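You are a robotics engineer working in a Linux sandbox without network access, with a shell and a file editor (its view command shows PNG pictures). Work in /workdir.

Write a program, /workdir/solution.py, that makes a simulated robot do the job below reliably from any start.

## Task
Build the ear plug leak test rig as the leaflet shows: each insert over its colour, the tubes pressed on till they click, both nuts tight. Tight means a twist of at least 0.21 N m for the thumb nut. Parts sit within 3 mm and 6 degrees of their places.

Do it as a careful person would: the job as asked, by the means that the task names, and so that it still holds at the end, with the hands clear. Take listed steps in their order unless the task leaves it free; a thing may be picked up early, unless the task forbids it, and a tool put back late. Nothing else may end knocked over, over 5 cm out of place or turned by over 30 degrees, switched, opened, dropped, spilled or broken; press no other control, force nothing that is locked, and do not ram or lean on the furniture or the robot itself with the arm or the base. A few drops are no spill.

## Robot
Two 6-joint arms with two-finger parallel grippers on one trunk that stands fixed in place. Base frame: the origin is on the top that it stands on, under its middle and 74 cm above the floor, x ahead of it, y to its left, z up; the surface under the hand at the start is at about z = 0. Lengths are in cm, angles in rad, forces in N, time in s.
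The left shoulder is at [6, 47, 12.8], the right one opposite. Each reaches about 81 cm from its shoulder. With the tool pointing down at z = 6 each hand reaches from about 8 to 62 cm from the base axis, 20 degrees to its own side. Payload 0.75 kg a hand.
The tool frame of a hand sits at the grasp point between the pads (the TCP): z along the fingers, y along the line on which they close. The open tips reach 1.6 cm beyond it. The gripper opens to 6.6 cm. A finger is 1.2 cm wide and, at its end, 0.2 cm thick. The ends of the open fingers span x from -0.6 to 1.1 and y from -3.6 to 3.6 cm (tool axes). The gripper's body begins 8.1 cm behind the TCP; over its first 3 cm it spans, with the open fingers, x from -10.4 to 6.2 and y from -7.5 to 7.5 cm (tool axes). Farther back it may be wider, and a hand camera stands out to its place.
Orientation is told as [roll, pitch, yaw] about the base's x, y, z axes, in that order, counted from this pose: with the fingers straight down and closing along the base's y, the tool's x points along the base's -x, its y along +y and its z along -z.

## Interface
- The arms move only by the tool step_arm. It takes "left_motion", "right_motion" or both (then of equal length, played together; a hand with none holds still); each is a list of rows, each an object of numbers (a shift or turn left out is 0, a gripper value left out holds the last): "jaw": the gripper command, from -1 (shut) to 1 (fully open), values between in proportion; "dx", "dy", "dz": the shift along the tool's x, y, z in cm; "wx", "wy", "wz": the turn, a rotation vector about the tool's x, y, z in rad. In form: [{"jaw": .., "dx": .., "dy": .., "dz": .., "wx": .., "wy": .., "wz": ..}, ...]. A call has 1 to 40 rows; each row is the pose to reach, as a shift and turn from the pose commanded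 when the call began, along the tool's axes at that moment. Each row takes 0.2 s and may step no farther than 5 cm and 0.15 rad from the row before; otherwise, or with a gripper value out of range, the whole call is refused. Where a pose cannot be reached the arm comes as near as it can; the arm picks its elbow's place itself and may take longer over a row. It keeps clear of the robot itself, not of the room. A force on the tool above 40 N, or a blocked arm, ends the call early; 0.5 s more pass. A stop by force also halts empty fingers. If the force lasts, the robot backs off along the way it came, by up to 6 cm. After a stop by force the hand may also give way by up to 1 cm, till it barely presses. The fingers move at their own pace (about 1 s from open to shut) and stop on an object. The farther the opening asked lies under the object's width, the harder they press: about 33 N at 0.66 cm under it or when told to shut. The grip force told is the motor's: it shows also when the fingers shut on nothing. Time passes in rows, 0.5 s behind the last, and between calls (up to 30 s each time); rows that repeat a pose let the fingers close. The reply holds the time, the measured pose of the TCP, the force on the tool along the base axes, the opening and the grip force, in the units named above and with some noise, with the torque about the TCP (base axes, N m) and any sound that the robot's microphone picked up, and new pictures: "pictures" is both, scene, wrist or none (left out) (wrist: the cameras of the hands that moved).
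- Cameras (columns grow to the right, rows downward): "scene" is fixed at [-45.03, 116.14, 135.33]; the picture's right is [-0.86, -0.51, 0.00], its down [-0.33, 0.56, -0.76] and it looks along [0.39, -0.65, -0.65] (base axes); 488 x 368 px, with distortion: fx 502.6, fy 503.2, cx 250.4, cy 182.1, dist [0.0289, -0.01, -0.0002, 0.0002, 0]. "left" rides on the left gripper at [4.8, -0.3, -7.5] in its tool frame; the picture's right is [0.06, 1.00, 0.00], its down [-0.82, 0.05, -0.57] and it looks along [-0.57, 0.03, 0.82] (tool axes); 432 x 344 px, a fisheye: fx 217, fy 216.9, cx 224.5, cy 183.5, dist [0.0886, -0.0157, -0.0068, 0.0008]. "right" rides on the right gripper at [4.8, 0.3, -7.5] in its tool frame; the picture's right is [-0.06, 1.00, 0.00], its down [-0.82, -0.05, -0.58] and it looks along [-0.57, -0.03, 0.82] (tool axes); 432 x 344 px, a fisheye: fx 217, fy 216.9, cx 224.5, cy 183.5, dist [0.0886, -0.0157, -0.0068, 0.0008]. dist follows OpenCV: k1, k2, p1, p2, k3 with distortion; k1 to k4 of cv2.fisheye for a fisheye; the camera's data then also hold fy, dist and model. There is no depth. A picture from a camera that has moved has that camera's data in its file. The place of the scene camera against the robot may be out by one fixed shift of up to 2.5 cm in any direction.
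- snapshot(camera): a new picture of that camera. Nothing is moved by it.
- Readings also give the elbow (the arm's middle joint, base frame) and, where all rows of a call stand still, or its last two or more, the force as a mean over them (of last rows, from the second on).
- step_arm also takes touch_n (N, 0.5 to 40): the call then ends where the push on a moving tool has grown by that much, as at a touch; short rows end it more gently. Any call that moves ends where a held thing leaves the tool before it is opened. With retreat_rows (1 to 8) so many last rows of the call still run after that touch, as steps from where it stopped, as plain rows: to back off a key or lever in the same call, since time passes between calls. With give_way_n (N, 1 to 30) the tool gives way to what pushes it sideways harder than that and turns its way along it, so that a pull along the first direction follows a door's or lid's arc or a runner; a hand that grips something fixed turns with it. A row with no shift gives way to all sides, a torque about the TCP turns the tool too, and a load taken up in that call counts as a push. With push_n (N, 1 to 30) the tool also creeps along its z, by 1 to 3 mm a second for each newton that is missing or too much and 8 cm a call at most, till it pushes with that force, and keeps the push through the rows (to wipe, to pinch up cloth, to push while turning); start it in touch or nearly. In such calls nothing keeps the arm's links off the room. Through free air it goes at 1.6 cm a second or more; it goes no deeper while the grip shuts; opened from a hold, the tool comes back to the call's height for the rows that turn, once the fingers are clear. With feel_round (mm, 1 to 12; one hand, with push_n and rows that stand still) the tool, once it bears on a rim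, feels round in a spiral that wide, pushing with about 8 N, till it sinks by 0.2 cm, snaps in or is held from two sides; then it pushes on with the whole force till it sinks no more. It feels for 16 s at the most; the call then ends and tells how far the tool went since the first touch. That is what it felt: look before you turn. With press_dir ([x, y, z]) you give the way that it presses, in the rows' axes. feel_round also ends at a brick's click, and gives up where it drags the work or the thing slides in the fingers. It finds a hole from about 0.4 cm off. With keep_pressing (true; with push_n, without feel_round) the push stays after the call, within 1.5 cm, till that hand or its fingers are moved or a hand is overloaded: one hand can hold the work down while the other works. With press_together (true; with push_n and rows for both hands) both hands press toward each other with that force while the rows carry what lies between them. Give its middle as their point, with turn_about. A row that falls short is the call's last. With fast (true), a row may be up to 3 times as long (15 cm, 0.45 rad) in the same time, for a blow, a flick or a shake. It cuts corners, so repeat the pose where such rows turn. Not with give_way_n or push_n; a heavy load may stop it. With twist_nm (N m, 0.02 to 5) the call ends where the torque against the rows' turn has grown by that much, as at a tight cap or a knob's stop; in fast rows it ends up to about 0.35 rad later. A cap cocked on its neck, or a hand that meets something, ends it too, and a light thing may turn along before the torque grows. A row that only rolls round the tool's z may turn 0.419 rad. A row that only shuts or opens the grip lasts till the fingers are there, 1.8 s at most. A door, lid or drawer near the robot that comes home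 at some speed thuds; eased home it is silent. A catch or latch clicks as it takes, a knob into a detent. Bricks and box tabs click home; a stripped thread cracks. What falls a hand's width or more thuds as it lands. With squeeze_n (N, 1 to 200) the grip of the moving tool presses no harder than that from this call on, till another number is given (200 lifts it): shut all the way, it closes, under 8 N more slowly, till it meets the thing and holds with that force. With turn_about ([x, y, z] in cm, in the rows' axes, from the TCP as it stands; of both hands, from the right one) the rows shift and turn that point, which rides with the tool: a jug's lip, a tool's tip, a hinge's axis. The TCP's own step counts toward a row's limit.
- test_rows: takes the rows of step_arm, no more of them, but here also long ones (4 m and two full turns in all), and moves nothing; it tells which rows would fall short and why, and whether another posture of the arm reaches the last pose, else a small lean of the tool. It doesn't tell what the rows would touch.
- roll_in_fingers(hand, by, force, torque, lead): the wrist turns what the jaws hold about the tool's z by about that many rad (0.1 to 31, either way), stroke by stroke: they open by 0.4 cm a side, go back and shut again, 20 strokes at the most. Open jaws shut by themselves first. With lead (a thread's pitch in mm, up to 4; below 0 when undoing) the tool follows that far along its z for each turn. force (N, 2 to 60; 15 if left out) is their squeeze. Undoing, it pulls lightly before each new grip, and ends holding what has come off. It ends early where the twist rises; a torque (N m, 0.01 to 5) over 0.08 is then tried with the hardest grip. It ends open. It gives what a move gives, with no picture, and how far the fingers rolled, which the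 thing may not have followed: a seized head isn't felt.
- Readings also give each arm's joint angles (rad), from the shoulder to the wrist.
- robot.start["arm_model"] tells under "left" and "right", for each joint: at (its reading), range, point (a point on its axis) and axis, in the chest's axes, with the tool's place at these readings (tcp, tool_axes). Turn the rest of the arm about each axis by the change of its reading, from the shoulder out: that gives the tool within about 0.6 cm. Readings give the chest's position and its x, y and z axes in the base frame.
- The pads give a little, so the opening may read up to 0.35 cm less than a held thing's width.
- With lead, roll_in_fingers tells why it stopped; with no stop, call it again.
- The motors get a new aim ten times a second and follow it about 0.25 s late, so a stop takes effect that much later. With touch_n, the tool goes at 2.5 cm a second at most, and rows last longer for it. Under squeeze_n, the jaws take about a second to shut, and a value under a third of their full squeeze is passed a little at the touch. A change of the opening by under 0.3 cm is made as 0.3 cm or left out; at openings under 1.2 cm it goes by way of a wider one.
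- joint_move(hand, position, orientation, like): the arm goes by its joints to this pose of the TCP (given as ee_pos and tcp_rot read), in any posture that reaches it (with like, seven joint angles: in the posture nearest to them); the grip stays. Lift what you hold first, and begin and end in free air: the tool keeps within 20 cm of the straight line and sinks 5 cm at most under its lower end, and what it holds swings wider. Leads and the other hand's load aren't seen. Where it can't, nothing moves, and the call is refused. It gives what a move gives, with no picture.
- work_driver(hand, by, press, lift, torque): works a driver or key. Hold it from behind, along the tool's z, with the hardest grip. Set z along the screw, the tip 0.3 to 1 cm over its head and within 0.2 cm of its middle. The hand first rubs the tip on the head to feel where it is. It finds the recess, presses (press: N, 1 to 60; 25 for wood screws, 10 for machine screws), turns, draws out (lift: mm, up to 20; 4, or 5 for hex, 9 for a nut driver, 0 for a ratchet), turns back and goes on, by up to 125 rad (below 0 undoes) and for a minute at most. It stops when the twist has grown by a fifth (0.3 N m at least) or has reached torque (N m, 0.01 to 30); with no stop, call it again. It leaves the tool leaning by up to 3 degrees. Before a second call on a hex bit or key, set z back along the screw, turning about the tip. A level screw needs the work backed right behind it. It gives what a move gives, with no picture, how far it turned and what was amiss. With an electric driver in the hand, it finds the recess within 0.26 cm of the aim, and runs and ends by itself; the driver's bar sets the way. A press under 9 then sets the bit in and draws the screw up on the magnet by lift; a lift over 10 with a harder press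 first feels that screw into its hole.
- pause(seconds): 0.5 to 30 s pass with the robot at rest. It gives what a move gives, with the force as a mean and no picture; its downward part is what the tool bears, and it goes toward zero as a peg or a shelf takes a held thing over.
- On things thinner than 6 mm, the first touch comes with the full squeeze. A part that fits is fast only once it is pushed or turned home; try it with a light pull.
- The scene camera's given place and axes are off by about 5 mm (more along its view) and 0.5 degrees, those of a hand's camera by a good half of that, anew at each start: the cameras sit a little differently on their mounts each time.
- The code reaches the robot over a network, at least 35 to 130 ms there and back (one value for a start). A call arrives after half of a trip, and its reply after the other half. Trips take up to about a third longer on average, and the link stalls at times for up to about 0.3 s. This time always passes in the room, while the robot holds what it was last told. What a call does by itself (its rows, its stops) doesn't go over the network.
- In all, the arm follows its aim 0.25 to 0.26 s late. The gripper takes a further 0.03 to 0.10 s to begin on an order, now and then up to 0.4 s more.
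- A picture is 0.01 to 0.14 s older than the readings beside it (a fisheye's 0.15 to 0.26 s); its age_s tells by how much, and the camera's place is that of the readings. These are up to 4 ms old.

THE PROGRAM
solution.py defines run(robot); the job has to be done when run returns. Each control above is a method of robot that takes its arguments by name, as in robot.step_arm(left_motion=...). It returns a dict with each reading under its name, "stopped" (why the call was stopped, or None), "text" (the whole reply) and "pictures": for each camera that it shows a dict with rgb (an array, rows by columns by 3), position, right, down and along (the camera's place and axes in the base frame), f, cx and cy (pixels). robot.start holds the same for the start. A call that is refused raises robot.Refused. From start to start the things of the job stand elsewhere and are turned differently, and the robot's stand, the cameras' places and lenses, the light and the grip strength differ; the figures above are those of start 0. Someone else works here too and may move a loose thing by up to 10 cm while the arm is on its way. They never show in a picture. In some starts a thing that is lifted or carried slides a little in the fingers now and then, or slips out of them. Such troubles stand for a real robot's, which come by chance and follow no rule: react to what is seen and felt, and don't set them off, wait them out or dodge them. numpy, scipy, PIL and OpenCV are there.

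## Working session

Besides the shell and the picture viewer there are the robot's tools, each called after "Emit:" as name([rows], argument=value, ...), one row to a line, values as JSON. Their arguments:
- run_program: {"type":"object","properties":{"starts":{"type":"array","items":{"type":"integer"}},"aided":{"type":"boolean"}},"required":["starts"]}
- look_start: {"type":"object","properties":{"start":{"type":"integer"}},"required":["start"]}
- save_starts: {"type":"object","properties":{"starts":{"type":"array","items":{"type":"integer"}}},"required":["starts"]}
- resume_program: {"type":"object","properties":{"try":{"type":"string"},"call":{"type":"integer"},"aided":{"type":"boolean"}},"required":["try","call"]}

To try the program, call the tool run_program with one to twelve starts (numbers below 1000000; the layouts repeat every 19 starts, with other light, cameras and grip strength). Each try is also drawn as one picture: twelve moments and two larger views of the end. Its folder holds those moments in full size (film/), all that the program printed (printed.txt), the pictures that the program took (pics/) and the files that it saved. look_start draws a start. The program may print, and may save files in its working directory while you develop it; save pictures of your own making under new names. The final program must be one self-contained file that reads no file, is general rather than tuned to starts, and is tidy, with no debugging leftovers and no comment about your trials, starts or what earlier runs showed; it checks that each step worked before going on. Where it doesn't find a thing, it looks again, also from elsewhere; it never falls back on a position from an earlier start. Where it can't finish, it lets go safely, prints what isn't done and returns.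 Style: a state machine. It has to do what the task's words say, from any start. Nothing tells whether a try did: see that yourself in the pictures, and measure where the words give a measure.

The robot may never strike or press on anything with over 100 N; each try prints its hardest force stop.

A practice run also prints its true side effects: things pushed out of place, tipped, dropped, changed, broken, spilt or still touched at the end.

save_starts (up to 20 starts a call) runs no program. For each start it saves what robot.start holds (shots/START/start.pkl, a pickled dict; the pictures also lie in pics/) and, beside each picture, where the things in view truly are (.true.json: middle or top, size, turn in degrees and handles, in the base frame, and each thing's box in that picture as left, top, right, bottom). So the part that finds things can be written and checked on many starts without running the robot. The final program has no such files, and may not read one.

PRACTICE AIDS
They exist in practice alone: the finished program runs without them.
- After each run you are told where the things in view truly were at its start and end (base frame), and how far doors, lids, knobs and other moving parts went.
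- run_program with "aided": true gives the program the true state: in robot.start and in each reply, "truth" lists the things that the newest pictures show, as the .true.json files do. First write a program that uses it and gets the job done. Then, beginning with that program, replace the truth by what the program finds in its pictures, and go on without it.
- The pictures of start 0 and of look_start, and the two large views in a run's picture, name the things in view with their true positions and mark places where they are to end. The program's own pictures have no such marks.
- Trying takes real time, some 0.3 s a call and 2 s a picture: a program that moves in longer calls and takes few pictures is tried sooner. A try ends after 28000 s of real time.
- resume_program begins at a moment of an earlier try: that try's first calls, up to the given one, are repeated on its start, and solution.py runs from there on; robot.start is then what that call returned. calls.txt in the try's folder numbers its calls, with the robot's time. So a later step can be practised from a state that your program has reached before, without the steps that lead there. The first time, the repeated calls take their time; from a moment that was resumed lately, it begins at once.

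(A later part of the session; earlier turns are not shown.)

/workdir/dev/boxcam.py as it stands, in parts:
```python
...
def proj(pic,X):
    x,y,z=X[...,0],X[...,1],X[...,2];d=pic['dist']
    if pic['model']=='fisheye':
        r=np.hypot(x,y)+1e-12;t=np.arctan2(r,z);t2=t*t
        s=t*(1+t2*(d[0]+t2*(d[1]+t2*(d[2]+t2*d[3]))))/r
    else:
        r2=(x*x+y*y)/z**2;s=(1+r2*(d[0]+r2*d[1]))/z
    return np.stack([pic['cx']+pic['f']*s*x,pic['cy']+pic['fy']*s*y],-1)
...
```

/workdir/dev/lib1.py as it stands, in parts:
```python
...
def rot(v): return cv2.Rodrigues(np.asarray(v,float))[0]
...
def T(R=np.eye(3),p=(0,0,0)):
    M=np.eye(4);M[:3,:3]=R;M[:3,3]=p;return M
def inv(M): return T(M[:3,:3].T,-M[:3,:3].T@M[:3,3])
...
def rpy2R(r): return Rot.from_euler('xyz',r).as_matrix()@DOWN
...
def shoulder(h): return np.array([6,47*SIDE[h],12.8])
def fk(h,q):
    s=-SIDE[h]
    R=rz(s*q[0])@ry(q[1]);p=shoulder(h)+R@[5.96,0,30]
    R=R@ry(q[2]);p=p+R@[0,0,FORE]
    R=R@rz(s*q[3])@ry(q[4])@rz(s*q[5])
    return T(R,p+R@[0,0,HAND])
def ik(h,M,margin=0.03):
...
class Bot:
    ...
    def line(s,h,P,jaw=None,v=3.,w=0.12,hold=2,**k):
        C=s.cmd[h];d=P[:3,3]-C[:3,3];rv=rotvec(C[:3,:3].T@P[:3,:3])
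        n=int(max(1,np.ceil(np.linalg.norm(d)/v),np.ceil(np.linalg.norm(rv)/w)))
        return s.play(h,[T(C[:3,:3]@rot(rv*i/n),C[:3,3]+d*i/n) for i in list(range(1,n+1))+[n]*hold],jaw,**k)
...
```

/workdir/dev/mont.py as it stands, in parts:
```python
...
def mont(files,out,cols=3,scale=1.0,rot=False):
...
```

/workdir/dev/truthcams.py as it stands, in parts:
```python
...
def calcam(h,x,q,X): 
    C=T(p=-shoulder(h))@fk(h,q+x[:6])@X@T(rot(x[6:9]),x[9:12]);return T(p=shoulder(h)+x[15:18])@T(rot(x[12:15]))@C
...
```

```bash
cd /workdir; cat dev/geo.py; cat dev/boxcam.py; cat dev/x4.py; cat dev/dim.json
```

```text
import sys;sys.path.insert(0,'dev')
from lib1 import *
from boxcam import proj,tf
from scipy.optimize import least_squares
from scipy import ndimage as ndi
class Shape:
    def __init__(s): s.boxes=[];s.cyls=[];s.lines=[];s.circles=[];s.sides=[]
    def rect(s,x0,x1,y0,y1,z,cut=0.3,n=None):
        nx,ny=n or (12,4)
        for y in(y0,y1): s.lines.append(([x0+cut,y,z],[x1-cut,y,z],nx))
        for x in(x0,x1): s.lines.append(([x,y0+cut,z],[x,y1-cut,z],ny))
    def box(s,a,b,z0,z1,n=None):
        s.boxes.append(([-a,-b,z0],[a,b,z1]));s.rect(-a,a,-b,b,z1,n=n);s.rect(-a,a,-b,b,z0,n=n)
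    def cyl(s,x,r,z0,z1,n=4,top=True,bottom=True):
        s.cyls.append((x,r,z0,z1));s.sides.append((x,r,z0,z1,n))
        if top:s.circles.append((x,r,z1))
        if bottom:s.circles.append((x,r,z0))
    def sample(s,eye):
        P=[];D=[]
        for p,q,n in s.lines:
            p,q=np.array(p,float),np.array(q,float);P.append(p+np.outer((np.arange(n)+.5)/n,q-p));D.append(np.tile(unit(q-p),(n,1)))
        a=np.arange(16)*np.pi/8
        for x,r,z in s.circles:
            P.append(np.c_[x+r*np.cos(a),r*np.sin(a),0*a+z]);D.append(np.c_[-np.sin(a),np.cos(a),0*a])
        for x,r,z0,z1,n in s.sides:
            d=np.hypot(eye[0]-x,eye[1]);b=np.arctan2(eye[1],eye[0]-x);w=np.arccos(min(r/d,1))
            for t in(b-w,b+w):
                z=z0+(z1-z0)*(np.arange(n)+.5)/n
                P.append(np.c_[0*z+x+r*np.cos(t),0*z+r*np.sin(t),z]);D.append(np.tile([0,0,1.],(n,1)))
        return np.vstack(P),np.vstack(D)
    def hides(s,eye,P,e=0.04):
        D=P-eye;D=np.where(abs(D)<1e-9,1e-9,D);out=np.zeros(len(P),bool)
        for lo,hi in s.boxes:
            a=(np.add(lo,e)-eye)/D;b=(np.subtract(hi,e)-eye)/D
            t0=np.minimum(a,b).max(1);t1=np.maximum(a,b).min(1);out|=(t0<t1)&(t0<1)&(t1>0)
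        for x,r,z0,z1 in s.cyls:
            o=eye[:2]-[x,0];A=(D[:,:2]**2).sum(1);B=D[:,:2]@o;C=o@o-(r-e)**2;q=B*B-A*C;sq=np.sqrt(np.maximum(q,0))
            a=(z0+e-eye[2])/D[:,2];b=(z1-e-eye[2])/D[:,2]
            t0=np.maximum((-B-sq)/A,np.minimum(a,b));t1=np.minimum((-B+sq)/A,np.maximum(a,b));out|=(q>0)&(t0<t1)&(t0<1)&(t1>0)
        return out
DIM=dict(ba=11.8,bb=5.,bs=1.2,bh=1.2,px=9.6,cr=0.8,cz=5.2,pr=0.4,pz=17.,tr=0.35,rx=8.2,ry=2.6,rh=0.3,rw=0.25,lx=5.0,lw=2.1,ly0=-4.7,ly1=-3.0,
  dx=5.0,dr=1.25,ds=0.5,dpx=9.6,kx=5.,kr=1.0,ks=0.5,kpx=9.6,tw=0.3,tdx=2.55,tdw=0.12,nr=1.5,nh=0.42,nz=1.45,
  i0r=1.15,i1=0.9,i2=2.1,i3r=1.15,i3=3.4,i4r=0.3,ifr=1.9,ur=1.5,ug=1.0)
def shapes(d):
    S={}
    s=S['base']=Shape();s.box(d['ba'],d['bb'],0,d['bs'],(20,8))
    for k in(-1,0,1): s.rect(k*d['lx']-d['lw'],k*d['lx']+d['lw'],d['ly0'],d['ly1'],d['bh'],0.2,(5,2))
    for x in(-d['px'],d['px']):
        s.cyl(x,d['cr'],d['bh'],d['cz'],5);s.cyl(x,d['pr'],d['cz'],d['pz'],16,False,False);s.cyl(x,d['tr'],d['pz'],18.7,3,False,False)
    s=S['plate']=Shape();s.box(11.2,2.5,0,1,(20,5))
    for k in(-1,0,1): s.circles.append((k*d['dx'],d['dr'],1))
    for k in(-1,1): s.circles.append((k*d['dpx'],d['ds'],1))
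    s=S['bar']=Shape();s.box(11.2,2,0,1.2,(20,4))
    for k in(-1,0,1): s.circles.append((k*d['kx'],d['kr'],1.2))
    for k in(-1,1): s.circles.append((k*d['kpx'],d['ks'],1.2))
    s=S['tray']=Shape();s.box(7.8,2.2,0,2.6,(16,4));w=d['tw']
    for a,b in((-7.8+w,-d['tdx']-d['tdw']),(-d['tdx']+d['tdw'],d['tdx']-d['tdw']),(d['tdx']+d['tdw'],7.8-w)): s.rect(a,b,-2.2+w,2.2-w,2.6,0.2,(4,4))
    s=S['nut']=Shape();s.cyl(0,d['nr'],0,d['nz'],2);s.circles.append((0,d['nh'],d['nz']))
    s=S['insert']=Shape();s.cyl(0,d['i0r'],0,d['i1'],1,False);s.cyl(0,d['ifr'],d['i1'],d['i2'],3);s.cyl(0,d['i3r'],d['i2'],d['i3'],3);s.cyl(0,d['i4r'],d['i3'],4.4,2,False,False)
    return S
def fingers(rgb):
    g=cv2.GaussianBlur(rgb,(0,0),1).astype(float).max(2);m=(g<75).astype(np.uint8);m[:130]=0
    m=cv2.morphologyEx(m,cv2.MORPH_OPEN,np.ones((5,5)))
    n,l=cv2.connectedComponents(m);k=np.isin(l,[x for x in(l[200,15],l[200,420],l[320,50],l[320,390]) if x])
    y,x=np.mgrid[:344,:432];k|=np.hypot(x-224.5,y-183.5)>250
    return cv2.dilate(k.astype(np.uint8),np.ones((9,9)))>0
class Img:
    def __init__(s,pic):
        s.pic=pic;s.im=cv2.GaussianBlur(pic['rgb'].astype(np.float32),(0,0),0.7);s.bad=fingers(pic['rgb'])
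        s.gx=cv2.Sobel(s.im,-1,1,0)/8;s.gy=cv2.Sobel(s.im,-1,0,1)/8
    def at(s,a,uv): 
        sh=uv.shape[:-1];uv=uv.reshape(sh[0],-1,2).astype(np.float32)
        return cv2.remap(a,uv[...,0],uv[...,1],cv2.INTER_LINEAR).reshape(sh+a.shape[2:])
    def ok(s,uv):
        i=np.clip(uv.round().astype(int),0,[431,343]);return (uv>4).all(-1)&(uv<[427,339]).all(-1)&~s.bad[i[...,1],i[...,0]]
    def strength(s,uv,n): return np.linalg.norm(s.at(s.gx,uv)*n[...,:1]+s.at(s.gy,uv)*n[...,1:],axis=-1)
def points(S,objs,C):
    P=[];D=[];I=[]
    for i,(k,M) in enumerate(objs):
        p,d=S[k].sample(tf(inv(M),C[:3,3]));P.append(tf(M,p));D.append(d@M[:3,:3].T);I+=[i]*len(p)
    return np.vstack(P),np.vstack(D),np.array(I)
def visible(S,objs,C,P):
    v=np.ones(len(P),bool)
    for k,M in objs: v&=~S[k].hides(tf(inv(M),C[:3,3]),tf(inv(M),P))
    return v&(tf(inv(C),P)[:,2]>1)&(np.linalg.norm(P-C[:3,3],axis=1)<45)
def uvn(pic,C,P,D):
    uv=proj(pic,tf(inv(C),P));t=proj(pic,tf(inv(C),P+0.01*D))-uv;t/=np.linalg.norm(t,axis=1,keepdims=True)+1e-12
    return uv,np.c_[-t[:,1],t[:,0]]
def measure(im,uv,n,R):
    s=np.arange(-R-1,R+1.01,0.5);t=np.c_[n[:,1],-n[:,0]]
    g=0
    for k in(-1.2,0,1.2):
        U=uv[:,None]+s[None,:,None]*n[:,None]+k*t[:,None]
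        g=g+(im.at(im.gx,U)*n[:,None,:1]+im.at(im.gy,U)*n[:,None,1:])/3
    g=np.linalg.norm(g,axis=-1)
    pk=(g[:,1:-1]>g[:,:-2])&(g[:,1:-1]>=g[:,2:])
    sc=np.where(pk,np.minimum(g[:,1:-1],14)*np.exp(-0.5*(s[1:-1]/(R*0.6))**2),0);j=sc.argmax(1)+1;i=np.arange(len(uv))
    a,b,c=g[i,j-1],g[i,j],g[i,j+1];off=s[j]+0.25*(a-c)/np.minimum(a-2*b+c,-1e-6)
    good=(sc.max(1)>0)&(b>3.5)
    return uv+np.clip(off,-R-1,R+1)[:,None]*n,good
def coarse(im,S,objs,C0,tcp):
    P,D,I=points(S,objs,C0);v=visible(S,objs,C0,P);P,D=P[v],D[v];uv,n=uvn(im.pic,C0,P,D)
    v=im.ok(uv);P,D,n=P[v],D[v],n[v]
    if len(P)<30: return None
    gx,gy=im.gx,im.gy;maps=[]
    for a in np.arange(8)*np.pi/8:
        g=np.minimum(np.linalg.norm(gx*np.cos(a)+gy*np.sin(a),axis=-1),12)-0.7*np.minimum(np.linalg.norm(-gx*np.sin(a)+gy*np.cos(a),axis=-1),12);g[im.bad]=1
        maps.append(cv2.GaussianBlur(np.maximum(g,0).astype(np.float32),(0,0),1.5))
    maps=np.array(maps);b=(np.arctan2(n[:,1],n[:,0])/(np.pi/8)).round().astype(int)%8
    rng=np.random.default_rng(0);mu=np.zeros(6);sd=np.r_[[.05]*3,[.5]*3];cov=np.diag(sd**2)
    for it in range(9):
        X=rng.multivariate_normal(mu,cov,2500 if it<2 else 700);Rm=Rot.from_rotvec(X[:,:3]).as_matrix()
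        Q=np.einsum('npj,njk->npk',P[None]-tcp-X[:,None,3:],Rm)+tcp
        u=np.clip(proj(im.pic,tf(inv(C0),Q)).round().astype(int),0,[431,343]);sc=maps[b[None],u[...,1],u[...,0]].mean(1)
        top=X[np.argsort(-sc)[:40]];mu=top.mean(0);cov=np.cov(top.T)*1.5+np.diag((sd*0.03)**2)
    return T(p=tcp+mu[3:])@T(rot(mu[:3]))@T(p=-tcp)@C0
def refine(im,S,objs,C,Rs=(5,4,3,2,2)):
    for R in Rs:
        P,D,I=points(S,objs,C);uv,n=uvn(im.pic,C,P,D);v=visible(S,objs,C,P)&im.ok(uv);P,uv,n=P[v],uv[v],n[v]
        m,g=measure(im,uv,n,R)
        f=lambda x:((proj(im.pic,tf(inv(C@T(rot(x[:3]),x[3:])),P[g]))-m[g])*n[g]).sum(1)
        s=least_squares(f,np.zeros(6),loss='cauchy',f_scale=R/4);C=C@T(rot(s.x[:3]),s.x[3:])
    return C,np.median(abs(s.fun)),g.sum()
def draw(im,S,objs,C,k=3):
    o=cv2.resize(im.pic['rgb'][...,::-1],None,fx=k,fy=k,interpolation=cv2.INTER_CUBIC)
    P,D,I=points(S,objs,C);uv,n=uvn(im.pic,C,P,D);v=visible(S,objs,C,P)&im.ok(uv)
    for u in uv[v]: cv2.circle(o,tuple((((u+.5)*k-.5)*16).astype(int)),16,(0,0,255),-1,cv2.LINE_AA,4)
    return o
def objects(truth):
    return [(t['name'].split()[-1],T(rz(np.radians(t['yaw'])),t['centre'][:2]+[0])) for t in truth if t['name'].split()[-1] in('base','plate','bar','tray','nut','insert')]
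if __name__=='__main__':
    log=pickle.load(open('runs/003_start15/log.pkl','rb'));S=shapes(DIM);out=[]
    objs=objects(log[0][2]['truth']);objs=[(k,T(p=[34.2,15.4,0]) if k=='nut' and M[1,3]>10 else M) for k,M in objs]
    for i,(n,k,r) in enumerate(log):
        for h,pic in r.get('pictures',{}).items():
            if h=='scene' or i<2: continue
            im=Img(pic);C0=campose(pic);M=T(rpy2R(r[h+'_tcp_rot']),r[h+'_ee_pos'])
            C=coarse(im,S,objs,C0,M[:3,3])
            if C is None: continue
            C,e,m=refine(im,S,objs,C);Mt=C@inv(C0)@M
            print(i,h,m,'%.2f'%e,'tcp',(Mt-M)[:3,3].round(2),'rot w',np.degrees(rotvec(C[:3,:3]@C0[:3,:3].T)).round(1),'tool',np.degrees(rotvec(M[:3,:3].T@Mt[:3,:3])).round(1))
            cv2.imwrite(f'dev/o_{i}.png',draw(im,S,objs,C));out.append((i,h,C))
    pickle.dump((objs,out),open('dev/cams.pkl','wb'))
import sys;sys.path.insert(0,'dev')
from lib1 import *
from scipy.optimize import least_squares
def proj(pic,X):
    x,y,z=X[...,0],X[...,1],X[...,2];d=pic['dist']
    if pic['model']=='fisheye':
        r=np.hypot(x,y)+1e-12;t=np.arctan2(r,z);t2=t*t
        s=t*(1+t2*(d[0]+t2*(d[1]+t2*(d[2]+t2*d[3]))))/r
    else:
        r2=(x*x+y*y)/z**2;s=(1+r2*(d[0]+r2*d[1]))/z
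    return np.stack([pic['cx']+pic['f']*s*x,pic['cy']+pic['fy']*s*y],-1)
def tf(M,P): return P@M[:3,:3].T+M[:3,3]
S=np.array([[a,b,c] for a in(-.5,.5) for b in(-.5,.5) for c in(-.5,.5)])
def boxfit(pic,truth,verbose=False):
    th=[t for t in truth if 'box' in t and t.get('tilt')==0 and 'leaflet' not in t['name']]
    C0=campose(pic)
    def res(x):
        C=C0@T(rot(x[:3]),x[3:]);o=[]
        for t in th:
            P=tf(T(rz(np.radians(t['yaw'])),t['centre']),S*t['size'])
            uv=proj(pic,tf(inv(C),P));o.append(np.r_[uv.min(0),uv.max(0)]-t['box'])
        return np.concatenate(o)
    if len(th)<3: return None
    s=least_squares(res,np.zeros(6),loss='soft_l1')
    if verbose:
        for t,r in zip(th,s.fun.reshape(-1,4)): print('   ',t['name'],t['box'],r.round(1))
    return C0@T(rot(s.x[:3]),s.x[3:]),np.median(abs(s.fun)),len(th)
if __name__=='__main__':
    log=pickle.load(open(sys.argv[1]+'/log.pkl','rb'))
    for i,(n,k,r) in enumerate(log):
        for h,pic in r.get('pictures',{}).items():
            if h=='scene' or i==0: continue
            o=boxfit(pic,r['truth'],i in(1,17))
            if o:
                C,e,m=o;C0=campose(pic);M=T(rpy2R(r[h+'_tcp_rot']),r[h+'_ee_pos']);Mt=C@inv(C0)@M
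                print(i,h,m,'%.2f'%e,'cam',(C-C0)[:3,3].round(2),'tcp',(Mt-M)[:3,3].round(2),'rot w',np.degrees(rotvec(C[:3,:3]@C0[:3,:3].T)).round(1),'tool',np.degrees(rotvec(M[:3,:3].T@Mt[:3,:3])).round(1))
SURVEY=[((36,32,27),0,-0.15),((18,28,27),-0.2,-0.3),((17,9,27),-0.5,-0.15),((22,7,27),0.1,0.35),((31,9,27),-0.3,0.0),((31,13,26),-1.5,0.3),((39,17,27),-2.2,0.2),((44,20,28),-0.7,0.1)]
def mir(h,p,yaw,pitch): s=SIDE[h];return tool([p[0],p[1]*s,p[2]],yaw*s,pitch)
def survey(b):
    for h in SIDE:
        p=b.cmd[h][:3,3]
        if abs(p[1])<20: b.line(h,tool([p[0]-2,p[1]+3*SIDE[h],26]))
        b.joint(h,mir(h,(30,36,28),0,0),quiet=True)
    for h in SIDE:
        for s in SURVEY: b.joint(h,mir(h,*s),pictures='wrist',quiet=True,hold=3)
        b.joint(h,mir(h,(30,36,28),0,0),quiet=True)
def run(robot):
    b=Bot(robot);out=[]
    survey(b)
    if EXTRA:
        for j in (0.5,0,-0.5,-1,1):
            for h in SIDE: b.jaw(h,j,7,pictures='wrist',quiet=True)
        b.joint('right',view('right',[22,18,32],30,1.57,1.15,0.3))
        for yaw,j in((0,1),(-1.57,1),(-1.57,-0.2),(-3.14,-0.2)):
            b.joint('left',tool([22,18,22],yaw),jaw=j,hold=5,quiet=True);b.jaw('right',1,1,pictures='wrist',quiet=True)
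        b.joint('right',view('right',[22,18,24],16,1.57,1.15,0.3))
        for yaw,j in((-3.14,1),(-1.57,1),(0,-0.2)):
            b.joint('left',tool([22,18,22],yaw),jaw=j,hold=5,quiet=True);b.jaw('right',1,1,pictures='wrist',quiet=True)
        b.joint('right',mir('right',(30,36,28),0,0),quiet=True)
        h='left';P=tool([12,18,8],-1.,0.3);b.joint(h,P,jaw=-1,hold=6);P=tool([12,18,1.],-1.,0.3);b.line(h,P,v=1)
        rng=np.random.default_rng(0)
        for k in range(30):
            dz=min(k+1,4)*0.7+rng.random()*0.7
            r=b.line(h,T(p=[rng.normal()*0.5,rng.normal()*0.5,-dz])@P@T(rot(rng.normal(size=3)*0.02)),v=1,hold=3,quiet=True)
            out.append(('press',h,b.cmd[h].copy(),b.pose(h),r.get(h+'_mean force'),r[h+'_force'],r[h+'_torque'],r['time']))
            if r['stopped']: print('stopped',k);break
        b.shift(h,[0,0,10])
    pickle.dump(out,open('out.pkl','wb'));b.save()
{"ba": 11.7533353899277, "bb": 4.923128333661322, "bs": 1.5209279431011509, "bh": 1.6193335818592223, "px": 9.79788955389759, "cr": 0.8807325182685608, "cz": 5.5991517201232295, "pr": 0.39091938223263695, "pz": 17.0, "tr": 0.35888630091611706, "rx": 8.160546485179328, "ry": 2.4746085235298, "rh": 0.12658301215461912, "rw": 0.25, "lx": 5.200941907300396, "lw": 2.166312839332955, "ly0": -4.824507063125817, "ly1": -3.062945870303023, "dx": 5.204280424743511, "dr": 1.2645139120598785, "ds": 0.4154905375069995, "dpx": 9.805406870979493, "kx": 5.199534555136539, "kr": 0.9194271408595882, "ks": 0.4063374336413613, "kpx": 9.807335476947282, "tw": 0.32661758953654235, "tdx": 2.569784359790227, "tdw": 0.1325104188608317, "nr": 1.4119216346314838, "nh": 0.39577000261810846, "nz": 1.4966849090490142, "i0r": 1.139891430736338, "i1": 0.9987815124875, "i2": 2.1930059033566502, "i3r": 1.196361441369338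, "i3": 3.257983036984829, "i4r": 0.2885037103103546, "ifr": 1.8836404042291461, "ur": 1.5, "ug": 1.0}
```

```bash
cd /workdir; cat dev/truthcams.py; cat dev/kinfit.py; cat dev/mont.py; cat dev/crop.py; cat shots/0/pics/*left*.true.json | head -80; ls shots/0 shots/0/pics
```

```text
import sys;sys.path.insert(0,'dev')
from geo import *
import json,glob
DIM.update(json.load(open('dev/dim.json')));S=shapes(DIM)
def truth(s):
    seen={}
    for c in ['scene','left','right']:
        for t in json.load(open(f'shots/{s%19}/pics/000_{c}.true.json'))['things']: seen[(t['name'],tuple(t['centre']))]=t
    return list(seen.values())
def calcam(h,x,q,X): 
    C=T(p=-shoulder(h))@fk(h,q+x[:6])@X@T(rot(x[6:9]),x[9:12]);return T(p=shoulder(h)+x[15:18])@T(rot(x[12:15]))@C
if __name__=='__main__':
  for d in sys.argv[1:]:
    s=int(d.split('start')[1]);log=pickle.load(open(d+'/log.pkl','rb'));objs=objects(truth(s));out={};cal={}
    for h in SIDE:
        D=[]
        for i,(n,k,r) in enumerate(log):
            if i==0 or h not in r.get('pictures',{}) or len(D)>=8: continue
            pic=r['pictures'][h];im=Img(pic);C0=campose(pic);M=T(rpy2R(r[h+'_tcp_rot']),r[h+'_ee_pos'])
            D.append([i,im,ik(h,M,0),inv(M)@C0,coarse(im,S,objs,C0,M[:3,3])])
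        X=np.mean([d[3] for d in D],0);x=np.zeros(18)
        for it in range(2):
            for e in D:
                if it: e[4]=calcam(h,x,e[2],X)
                if e[4] is not None: e[4]=refine(e[1],S,objs,e[4])[0]
            def res(x):
                o=[]
                for i,im,q,_,C in D:
                    if C is None: continue
                    Cm=calcam(h,x,q,X);o.append(np.r_[(Cm-C)[:3,3]*10,rotvec(Cm[:3,:3]@C[:3,:3].T)*300])
                return np.r_[np.concatenate(o),x*np.r_[[30,50,50,10,10,10],[200]*3,[3]*3,[300]*3,[2]*3]]
            sol=least_squares(res,x,loss='cauchy' if it else 'soft_l1');x=sol.x
        print(s,h[0],'%.2f'%np.median(abs(sol.fun)),'off',np.degrees(x[:6]).round(1),'cam',np.degrees(x[6:9]).round(1),x[9:12].round(2),'base',np.degrees(x[12:15]).round(1),x[15:18].round(2),flush=True)
        cal[h]=(x,X)
        for i,im,q,_,C in D: out[i]=(h,calcam(h,x,q,X))
    pickle.dump((cal,out),open(d+'/tcams.pkl','wb'))
import sys;sys.path.insert(0,'dev')
from geo import *
log=pickle.load(open('runs/003_start15/log.pkl','rb'));objs,cams=pickle.load(open('dev/cams2.pkl','rb'))
def frames(h,q):
    s=-SIDE[h];R=rz(s*q[0]);p=shoulder(h);A=[np.array([0,0,s]),R[:,1]];O=[p,p]
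    R=R@ry(q[1]);p=p+R@[5.96,0,30];A.append(R[:,1]);O.append(p)
    R=R@ry(q[2]);p=p+R@[0,0,FORE];A.append(s*R[:,2]);O.append(p)
    R=R@rz(s*q[3]);A.append(R[:,1]);O.append(p);R=R@ry(q[4]);A.append(s*R[:,2]);O.append(p)
    return np.array(A),np.array(O),R@rz(s*q[5])
def grav(h,q):
    A,O,R=frames(h,q);m=[(1,0.8,(O[1]+O[2])/2),(2,0.6,(O[2]+O[3])/2),(4,0.2,O[4]),(5,0.75,O[4]+R@[-1,0,9])]
    return np.array([sum(A[j]@np.cross(c-O[j],[0,0,-9.81*w])/100 for k,w,c in m if k>=j) for j in range(6)])
if __name__=='__main__':
  for h in SIDE:
    D=[]
    for i,hh,C in cams:
        if hh!=h or i in(8,11): continue
        r=log[i][2];M=T(rpy2R(r[h+'_tcp_rot']),r[h+'_ee_pos']);X=inv(M)@campose(r['pictures'][h]);q=ik(h,M,0);D.append((i,q,X,C,grav(h,q),M))
    X0=np.mean([d[2] for d in D],0)
    for mode in range(5):
        def res(x,prior=True):
            o=[]
            for i,q,X,C,g,M in D:
                qq=q+x[:6]
                if mode>=2: qq=qq+x[18:24]*g
                if mode>=3: qq=qq+x[24:30]*np.tanh(g/0.05)
                if mode>=4: qq=qq+x[30:36]*q
                Cm=fk(h,qq)@X0@T(rot(x[6:9]),x[9:12])
                if mode>=1: Cm=T(rot(x[12:15]),x[15:18])@T(p=-shoulder(h))@Cm;Cm[:3,3]+=shoulder(h)
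                o.append(np.r_[(Cm-C)[:3,3]*10,rotvec(Cm[:3,:3]@C[:3,:3].T)*200])
            return np.r_[np.concatenate(o),x*np.r_[[3]*6,[50]*3,[1]*3,[30]*3,[1]*3,[10]*18]] if prior else np.array(o)
        s=least_squares(res,np.zeros(36),loss='soft_l1');o=res(s.x,False);x=s.x
        print(h,mode,'rms mm',o[:,:3].std(0).round(2),'deg',np.degrees(o[:,3:].std(0)/200).round(2))
        print('   off',np.degrees(x[:6]).round(1),'cam',np.degrees(x[6:9]).round(1),x[9:12].round(2),'base',np.degrees(x[12:15]).round(1),x[15:18].round(2),'comp',np.degrees(x[18:24]).round(2),'play',np.degrees(x[24:30]).round(2),'scale',x[30:])
import sys,cv2,numpy as np
def mont(files,out,cols=3,scale=1.0,rot=False):
    ims=[]
    for f in files:
        im=cv2.imread(f) if isinstance(f,str) else f
        if rot: im=im[::-1,::-1].copy()
        im=cv2.resize(im,(int(432*scale),int(344*scale)),interpolation=cv2.INTER_CUBIC)
        if isinstance(f,str): cv2.putText(im,f.split('/')[-1][:-4],(3,12),0,0.4,(0,255,255),1)
        ims.append(im)
    while len(ims)%cols: ims.append(np.zeros_like(ims[0]))
    cv2.imwrite(out,np.vstack([np.hstack(ims[i:i+cols]) for i in range(0,len(ims),cols)]))
if __name__=='__main__':
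    mont(sys.argv[4:],sys.argv[1],int(sys.argv[2]),float(sys.argv[3]))
import sys,cv2,numpy as np
def crops(specs,out,size=500,cols=3):
    ims=[]
    for f,x,y,w in specs:
        im=cv2.imread(f) if isinstance(f,str) else f
        k=size/w
        M=np.array([[k,0,size/2-k*x],[0,k,size/2-k*y]])
        c=cv2.warpAffine(im,M,(size,size),flags=cv2.INTER_CUBIC)
        if isinstance(f,str): cv2.putText(c,f.split('/')[-1][:-4],(3,12),0,0.4,(0,255,255),1)
        ims.append(c)
    while len(ims)%cols: ims.append(np.zeros_like(ims[0]))
    cv2.imwrite(out,np.vstack([np.hstack(ims[i:i+cols]) for i in range(0,len(ims),cols)]))
{"time_s": 0.0, "things": [{"name": "leak rig base", "centre": [32.3, -1.0, 9.5], "size": [23.6, 10.0, 19.0], "yaw": -80.0, "tilt": 0, "foot_top_z": [0.0, 19.0], "box": [-32, -11, 46, 100]}, {"name": "drip tray", "centre": [17.8, 3.5, 1.3], "size": [15.6, 4.4, 2.6], "yaw": -78.0, "tilt": 0, "foot_top_z": [0.0, 2.6]}, {"name": "deck plate", "centre": [35.0, 16.0, 0.5], "size": [22.4, 5.0, 1.0], "yaw": 0.0, "tilt": 0, "foot_top_z": [0.0, 1.0], "box": [-24, -39, 103, 143]}, {"name": "canal insert", "centre": [6.1, -7.5, 2.2], "size": [3.8, 3.8, 4.4], "yaw": -169.0, "tilt": 0, "foot_top_z": [0.0, 4.4]}, {"name": "canal insert", "centre": [27.0, -17.4, 2.2], "size": [3.8, 3.8, 4.4], "yaw": -14.0, "tilt": 0, "foot_top_z": [0.0, 4.4]}, {"name": "canal insert", "centre": [36.4, 26.8, 2.2], "size": [3.8, 3.8, 4.4], "yaw": -58.0, "tilt": 0, "foot_top_z": [0.0, 4.4], "box": [66, 45, 103, 83]}, {"name": "clamp bar", "centre": [41.6, -35.2, 0.6], "size": [22.4, 4.0, 1.2], "yaw": 74.0, "tilt": 0, "foot_top_z": [0.0, 1.2]}, {"name": "water tube", "centre": [45.5, 7.4, 1.5], "size": [3.2, 3.0, 8.0], "yaw": 37.0, "tilt": 90, "foot_top_z": [0.0, 3.0], "box": [-1, 104, 29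, 148]}, {"name": "water tube", "centre": [45.1, -2.0, 1.5], "size": [3.2, 3.0, 8.0], "yaw": -97.0, "tilt": 90, "foot_top_z": [0.0, 3.0], "box": [-29, 100, 5, 152]}, {"name": "water tube", "centre": [17.5, -37.2, 1.5], "size": [3.2, 3.0, 8.0], "yaw": 165.0, "tilt": 90, "foot_top_z": [0.0, 3.0]}, {"name": "thumb nut", "centre": [29.2, 24.5, 0.8], "size": [3.0, 2.9, 1.5], "yaw": 117.0, "tilt": 0, "foot_top_z": [0.0, 1.5], "box": [54, -4, 88, 30]}, {"name": "thumb nut", "centre": [12.8, 17.3, 0.8], "size": [3.0, 2.9, 1.5], "yaw": -146.0, "tilt": 0, "foot_top_z": [0.0, 1.5]}, {"name": "teal swim shirt", "centre": [33.3, 62.0, 3.0], "corners": [[24.0, 71.5, 1.5], [32.3, 51.4, 1.3], [44.6, 58.4, 0.6], [33.4, 72.0, 0.9]], "top_z": 8.8, "own_corners": [[25.6, 64.1, 0.2], [32.2, 59.1, 0.5], [32.1, 53.4, 0.1], [27.8, 70.9, 0.1]], "lies_open": 0.18, "neck": [43.2, 59.5, 0.9], "box": [265, -45, 471, 153]}]}shots/0:
pics
start.pkl

shots/0/pics:
000_left.json
000_left.png
000_left.true.json
000_right.json
000_right.png
000_right.true.json
000_scene.json
000_scene.png
000_scene.true.json
```

```bash
cd /workdir; ls runs/006_start1/pics | head -80; python dev/mont.py dev/m.png 4 1.0 $(ls runs/006_start1/pics/*.png | tail -17 | head -10)
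```

```text
000_left.json
000_left.png
000_right.json
000_right.png
000_scene.json
000_scene.png
003_left.json
003_left.png
005_left.json
005_left.png
006_left.json
006_left.png
008_left.json
008_left.png
009_left.json
009_left.png
011_left.json
011_left.png
012_left.json
012_left.png
014_left.json
014_left.png
017_right.json
017_right.png
018_right.json
018_right.png
019_right.json
019_right.png
021_right.json
021_right.png
022_right.json
022_right.png
024_right.json
024_right.png
025_right.json
025_right.png
027_right.json
027_right.png
030_left.json
030_left.png
031_right.json
031_right.png
032_left.json
032_left.png
034_right.json
034_right.png
035_left.json
035_left.png
036_right.json
036_right.png
038_left.json
038_left.png
039_right.json
039_right.png
040_left.json
040_left.png
042_right.json
042_right.png
047_right.json
047_right.png
050_right.json
050_right.png
052_right.json
052_right.png
055_right.json
055_right.png
059_right.json
059_right.png
061_right.json
061_right.png
064_right.json
064_right.png
```

View /workdir/dev/m.png

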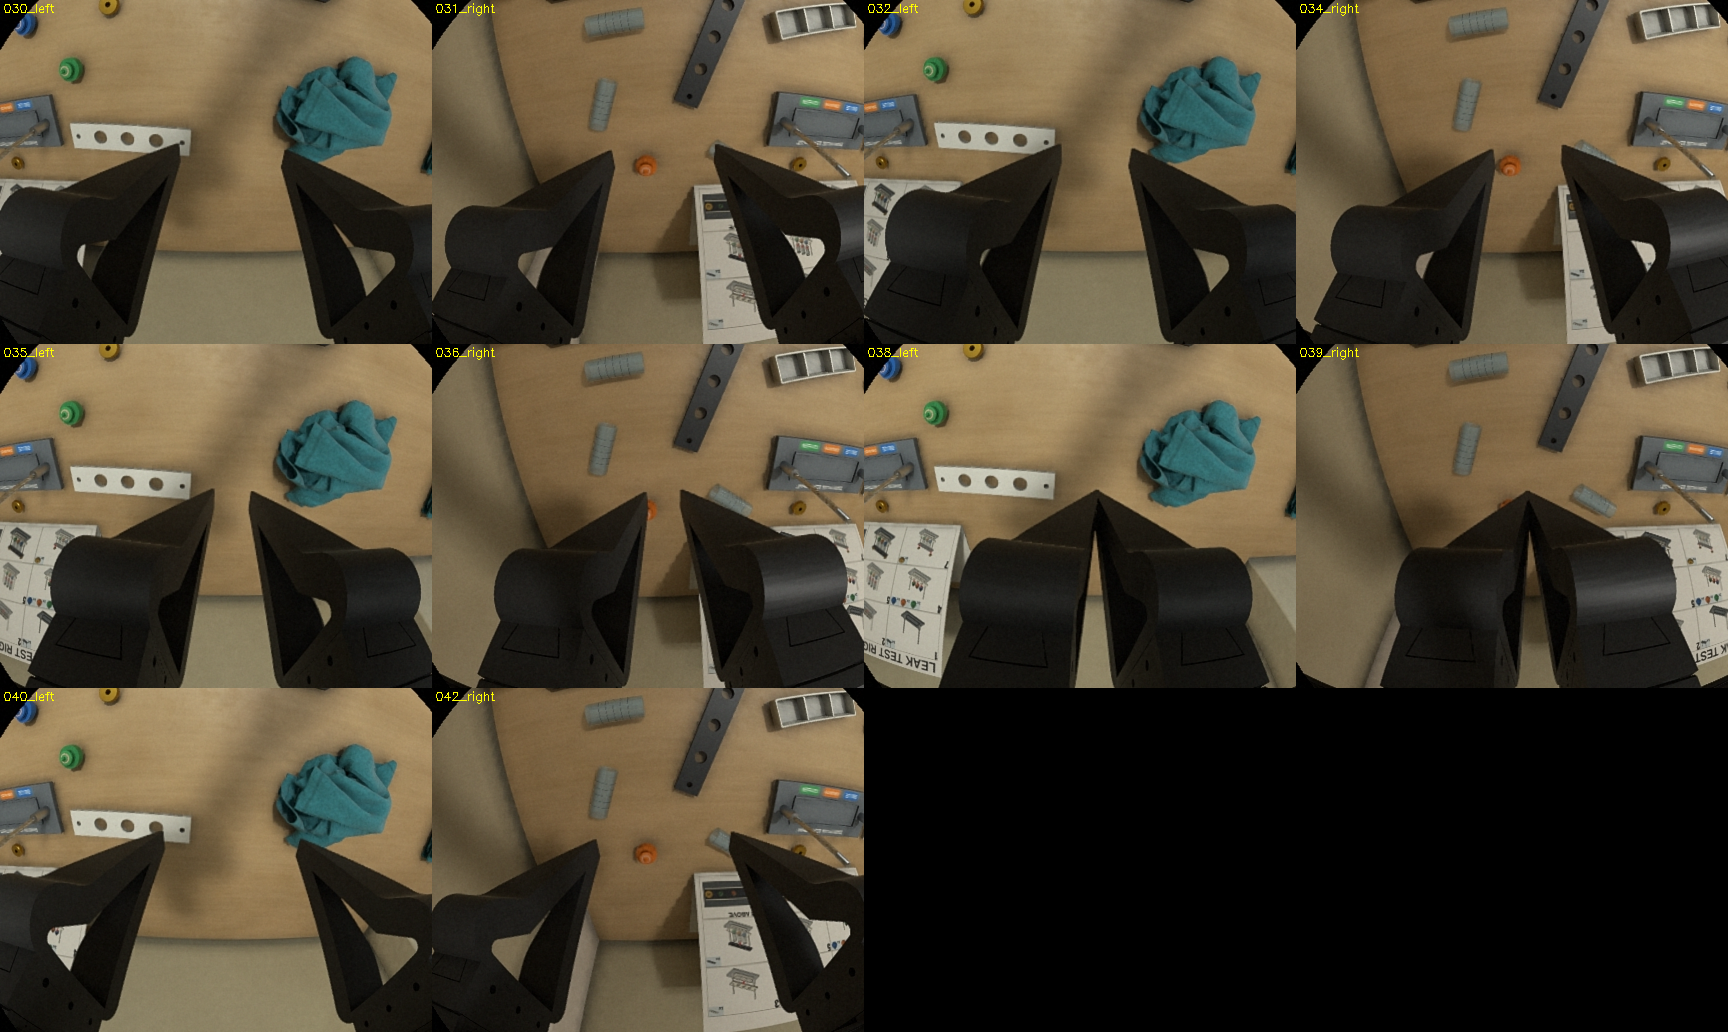

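View /workdir/start0/pics/000_scene.png

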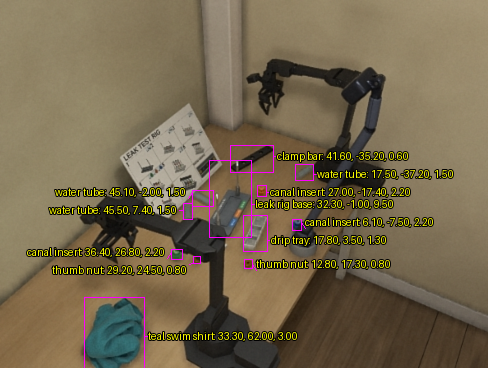

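```bash
cd /workdir; python - <<'E'
import sys;sys.path.insert(0,'dev')
from mont import mont
import glob
f=[f'runs/006_start1/pics/{n:03d}_right.png' for n in (47,50,52,55,59,61,64)]
mont(f,'dev/m.png',4,1.1,rot=True)
E
```

```text
(no output)
```

View /workdir/dev/m.png

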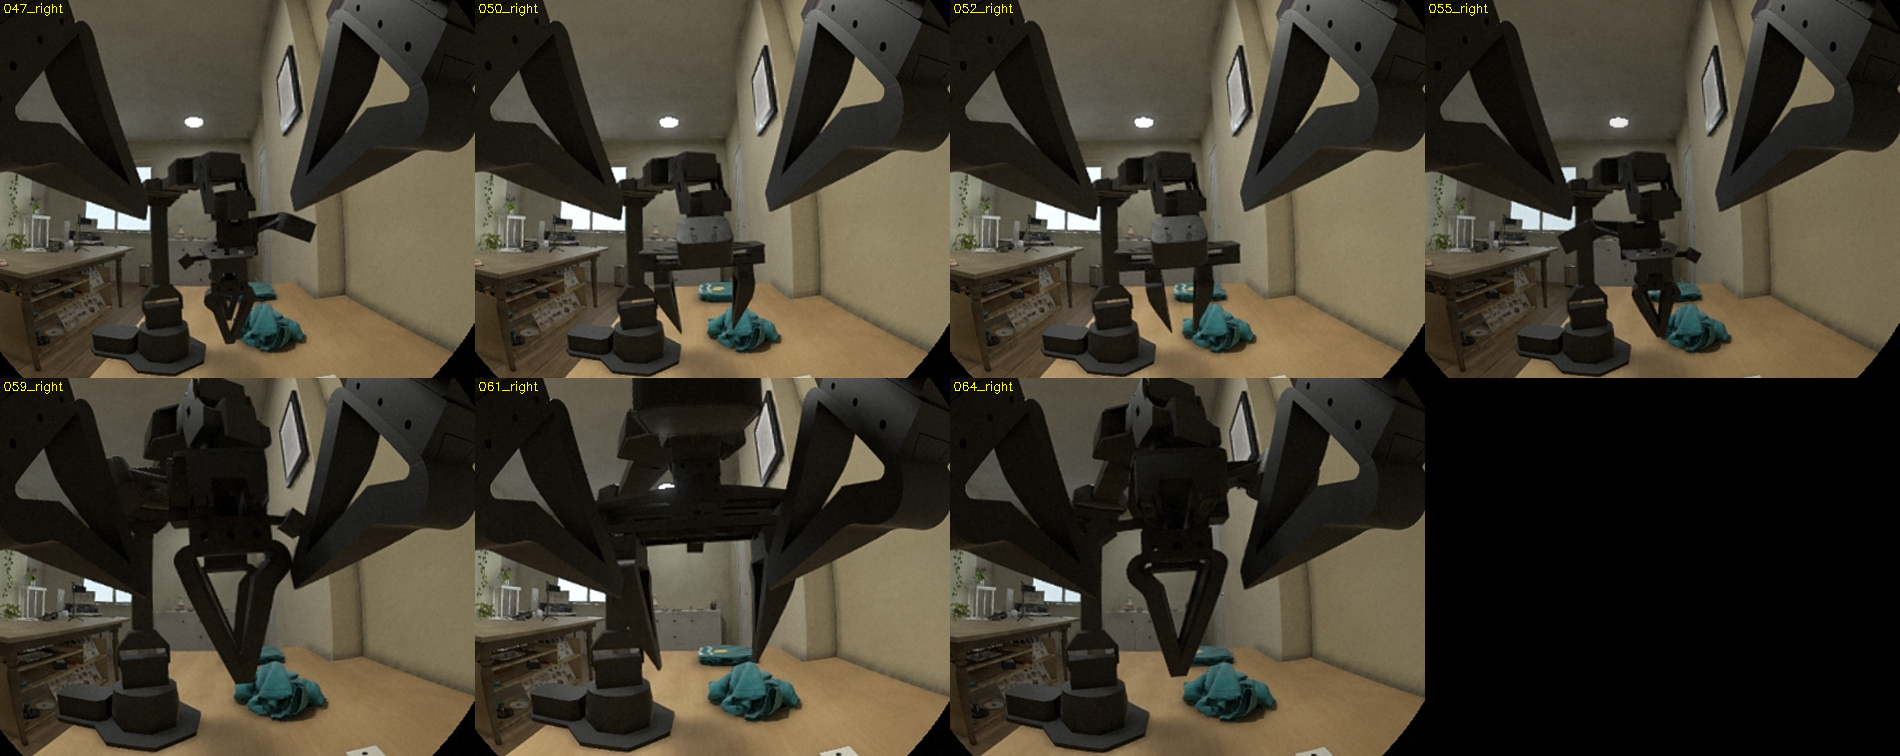

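```bash
cd /workdir; cat > dev/grip.py <<'E'
import sys;sys.path.insert(0,'dev')
from truthcams import *
log=pickle.load(open('runs/006_start1/log.pkl','rb'));cal,_=pickle.load(open('runs/006_start1/tcams.pkl','rb'))
out=[]
def true(h,r):
    M=T(rpy2R(r[h+'_tcp_rot']),r[h+'_ee_pos']);x,X=cal[h];q=ik(h,M,0)
    C=calcam(h,x,q,X);Tt=T(p=shoulder(h)+x[15:18])@T(rot(x[12:15]))@T(p=-shoulder(h))@fk(h,q+x[:6]);return Tt,C
for i,plane,off in((34,'x',0),(36,'y',0),(43,'x',3.6),(45,'y',0),(47,'x',-1.4),(40,'x',0)):
    r=log[i][2];pic=r['pictures']['right'];Tl,_=true('left',r);_,C=true('right',r)
    k=28;u=np.arange(-12,12,1/k);v=np.arange(-24,4,1/k);U,V=np.meshgrid(u,v)
    P=np.stack([U,0*U+off,V],-1) if plane=='x' else np.stack([0*U+off,U,V],-1)
    uv=proj(pic,tf(inv(C)@Tl,P)).astype(np.float32)
    im=cv2.remap(((pic['rgb'][...,::-1]/255.)**0.55*255).astype(np.uint8),uv[...,0],uv[...,1],cv2.INTER_CUBIC)
    for a in range(-12,12,2):
        cv2.line(im,((a+12)*k,0),((a+12)*k,2000),(0,0,255) if a==0 else (0,160,160),1);cv2.putText(im,str(a),((a+12)*k+2,12),0,.4,(0,255,0))
    for a in range(-24,4,2):
        cv2.line(im,(0,(a+24)*k),(2000,(a+24)*k),(0,0,255) if a==0 else (0,160,160),1);cv2.putText(im,str(a),(2,(a+24)*k+12),0,.4,(0,255,0))
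    out.append(im);print(i,plane,r['left_gripper_width'],tf(inv(Tl),C[:3,3]))
cv2.imwrite('dev/m.png',np.vstack([np.hstack(out[:3]),np.hstack(out[3:])]))
E
python dev/grip.py
```

```text
34 x 6.55 [  0.272 -30.718 -14.113]
36 y 6.55 [-30.519  -0.791 -13.972]
43 x 6.55 [-0.594 16.98  -3.684]
45 y 6.55 [-16.84   -0.378  -3.732]
47 x 2.65 [  0.364 -16.818  -3.835]
40 x 2.65 [ -0.629  30.385 -14.025]
```

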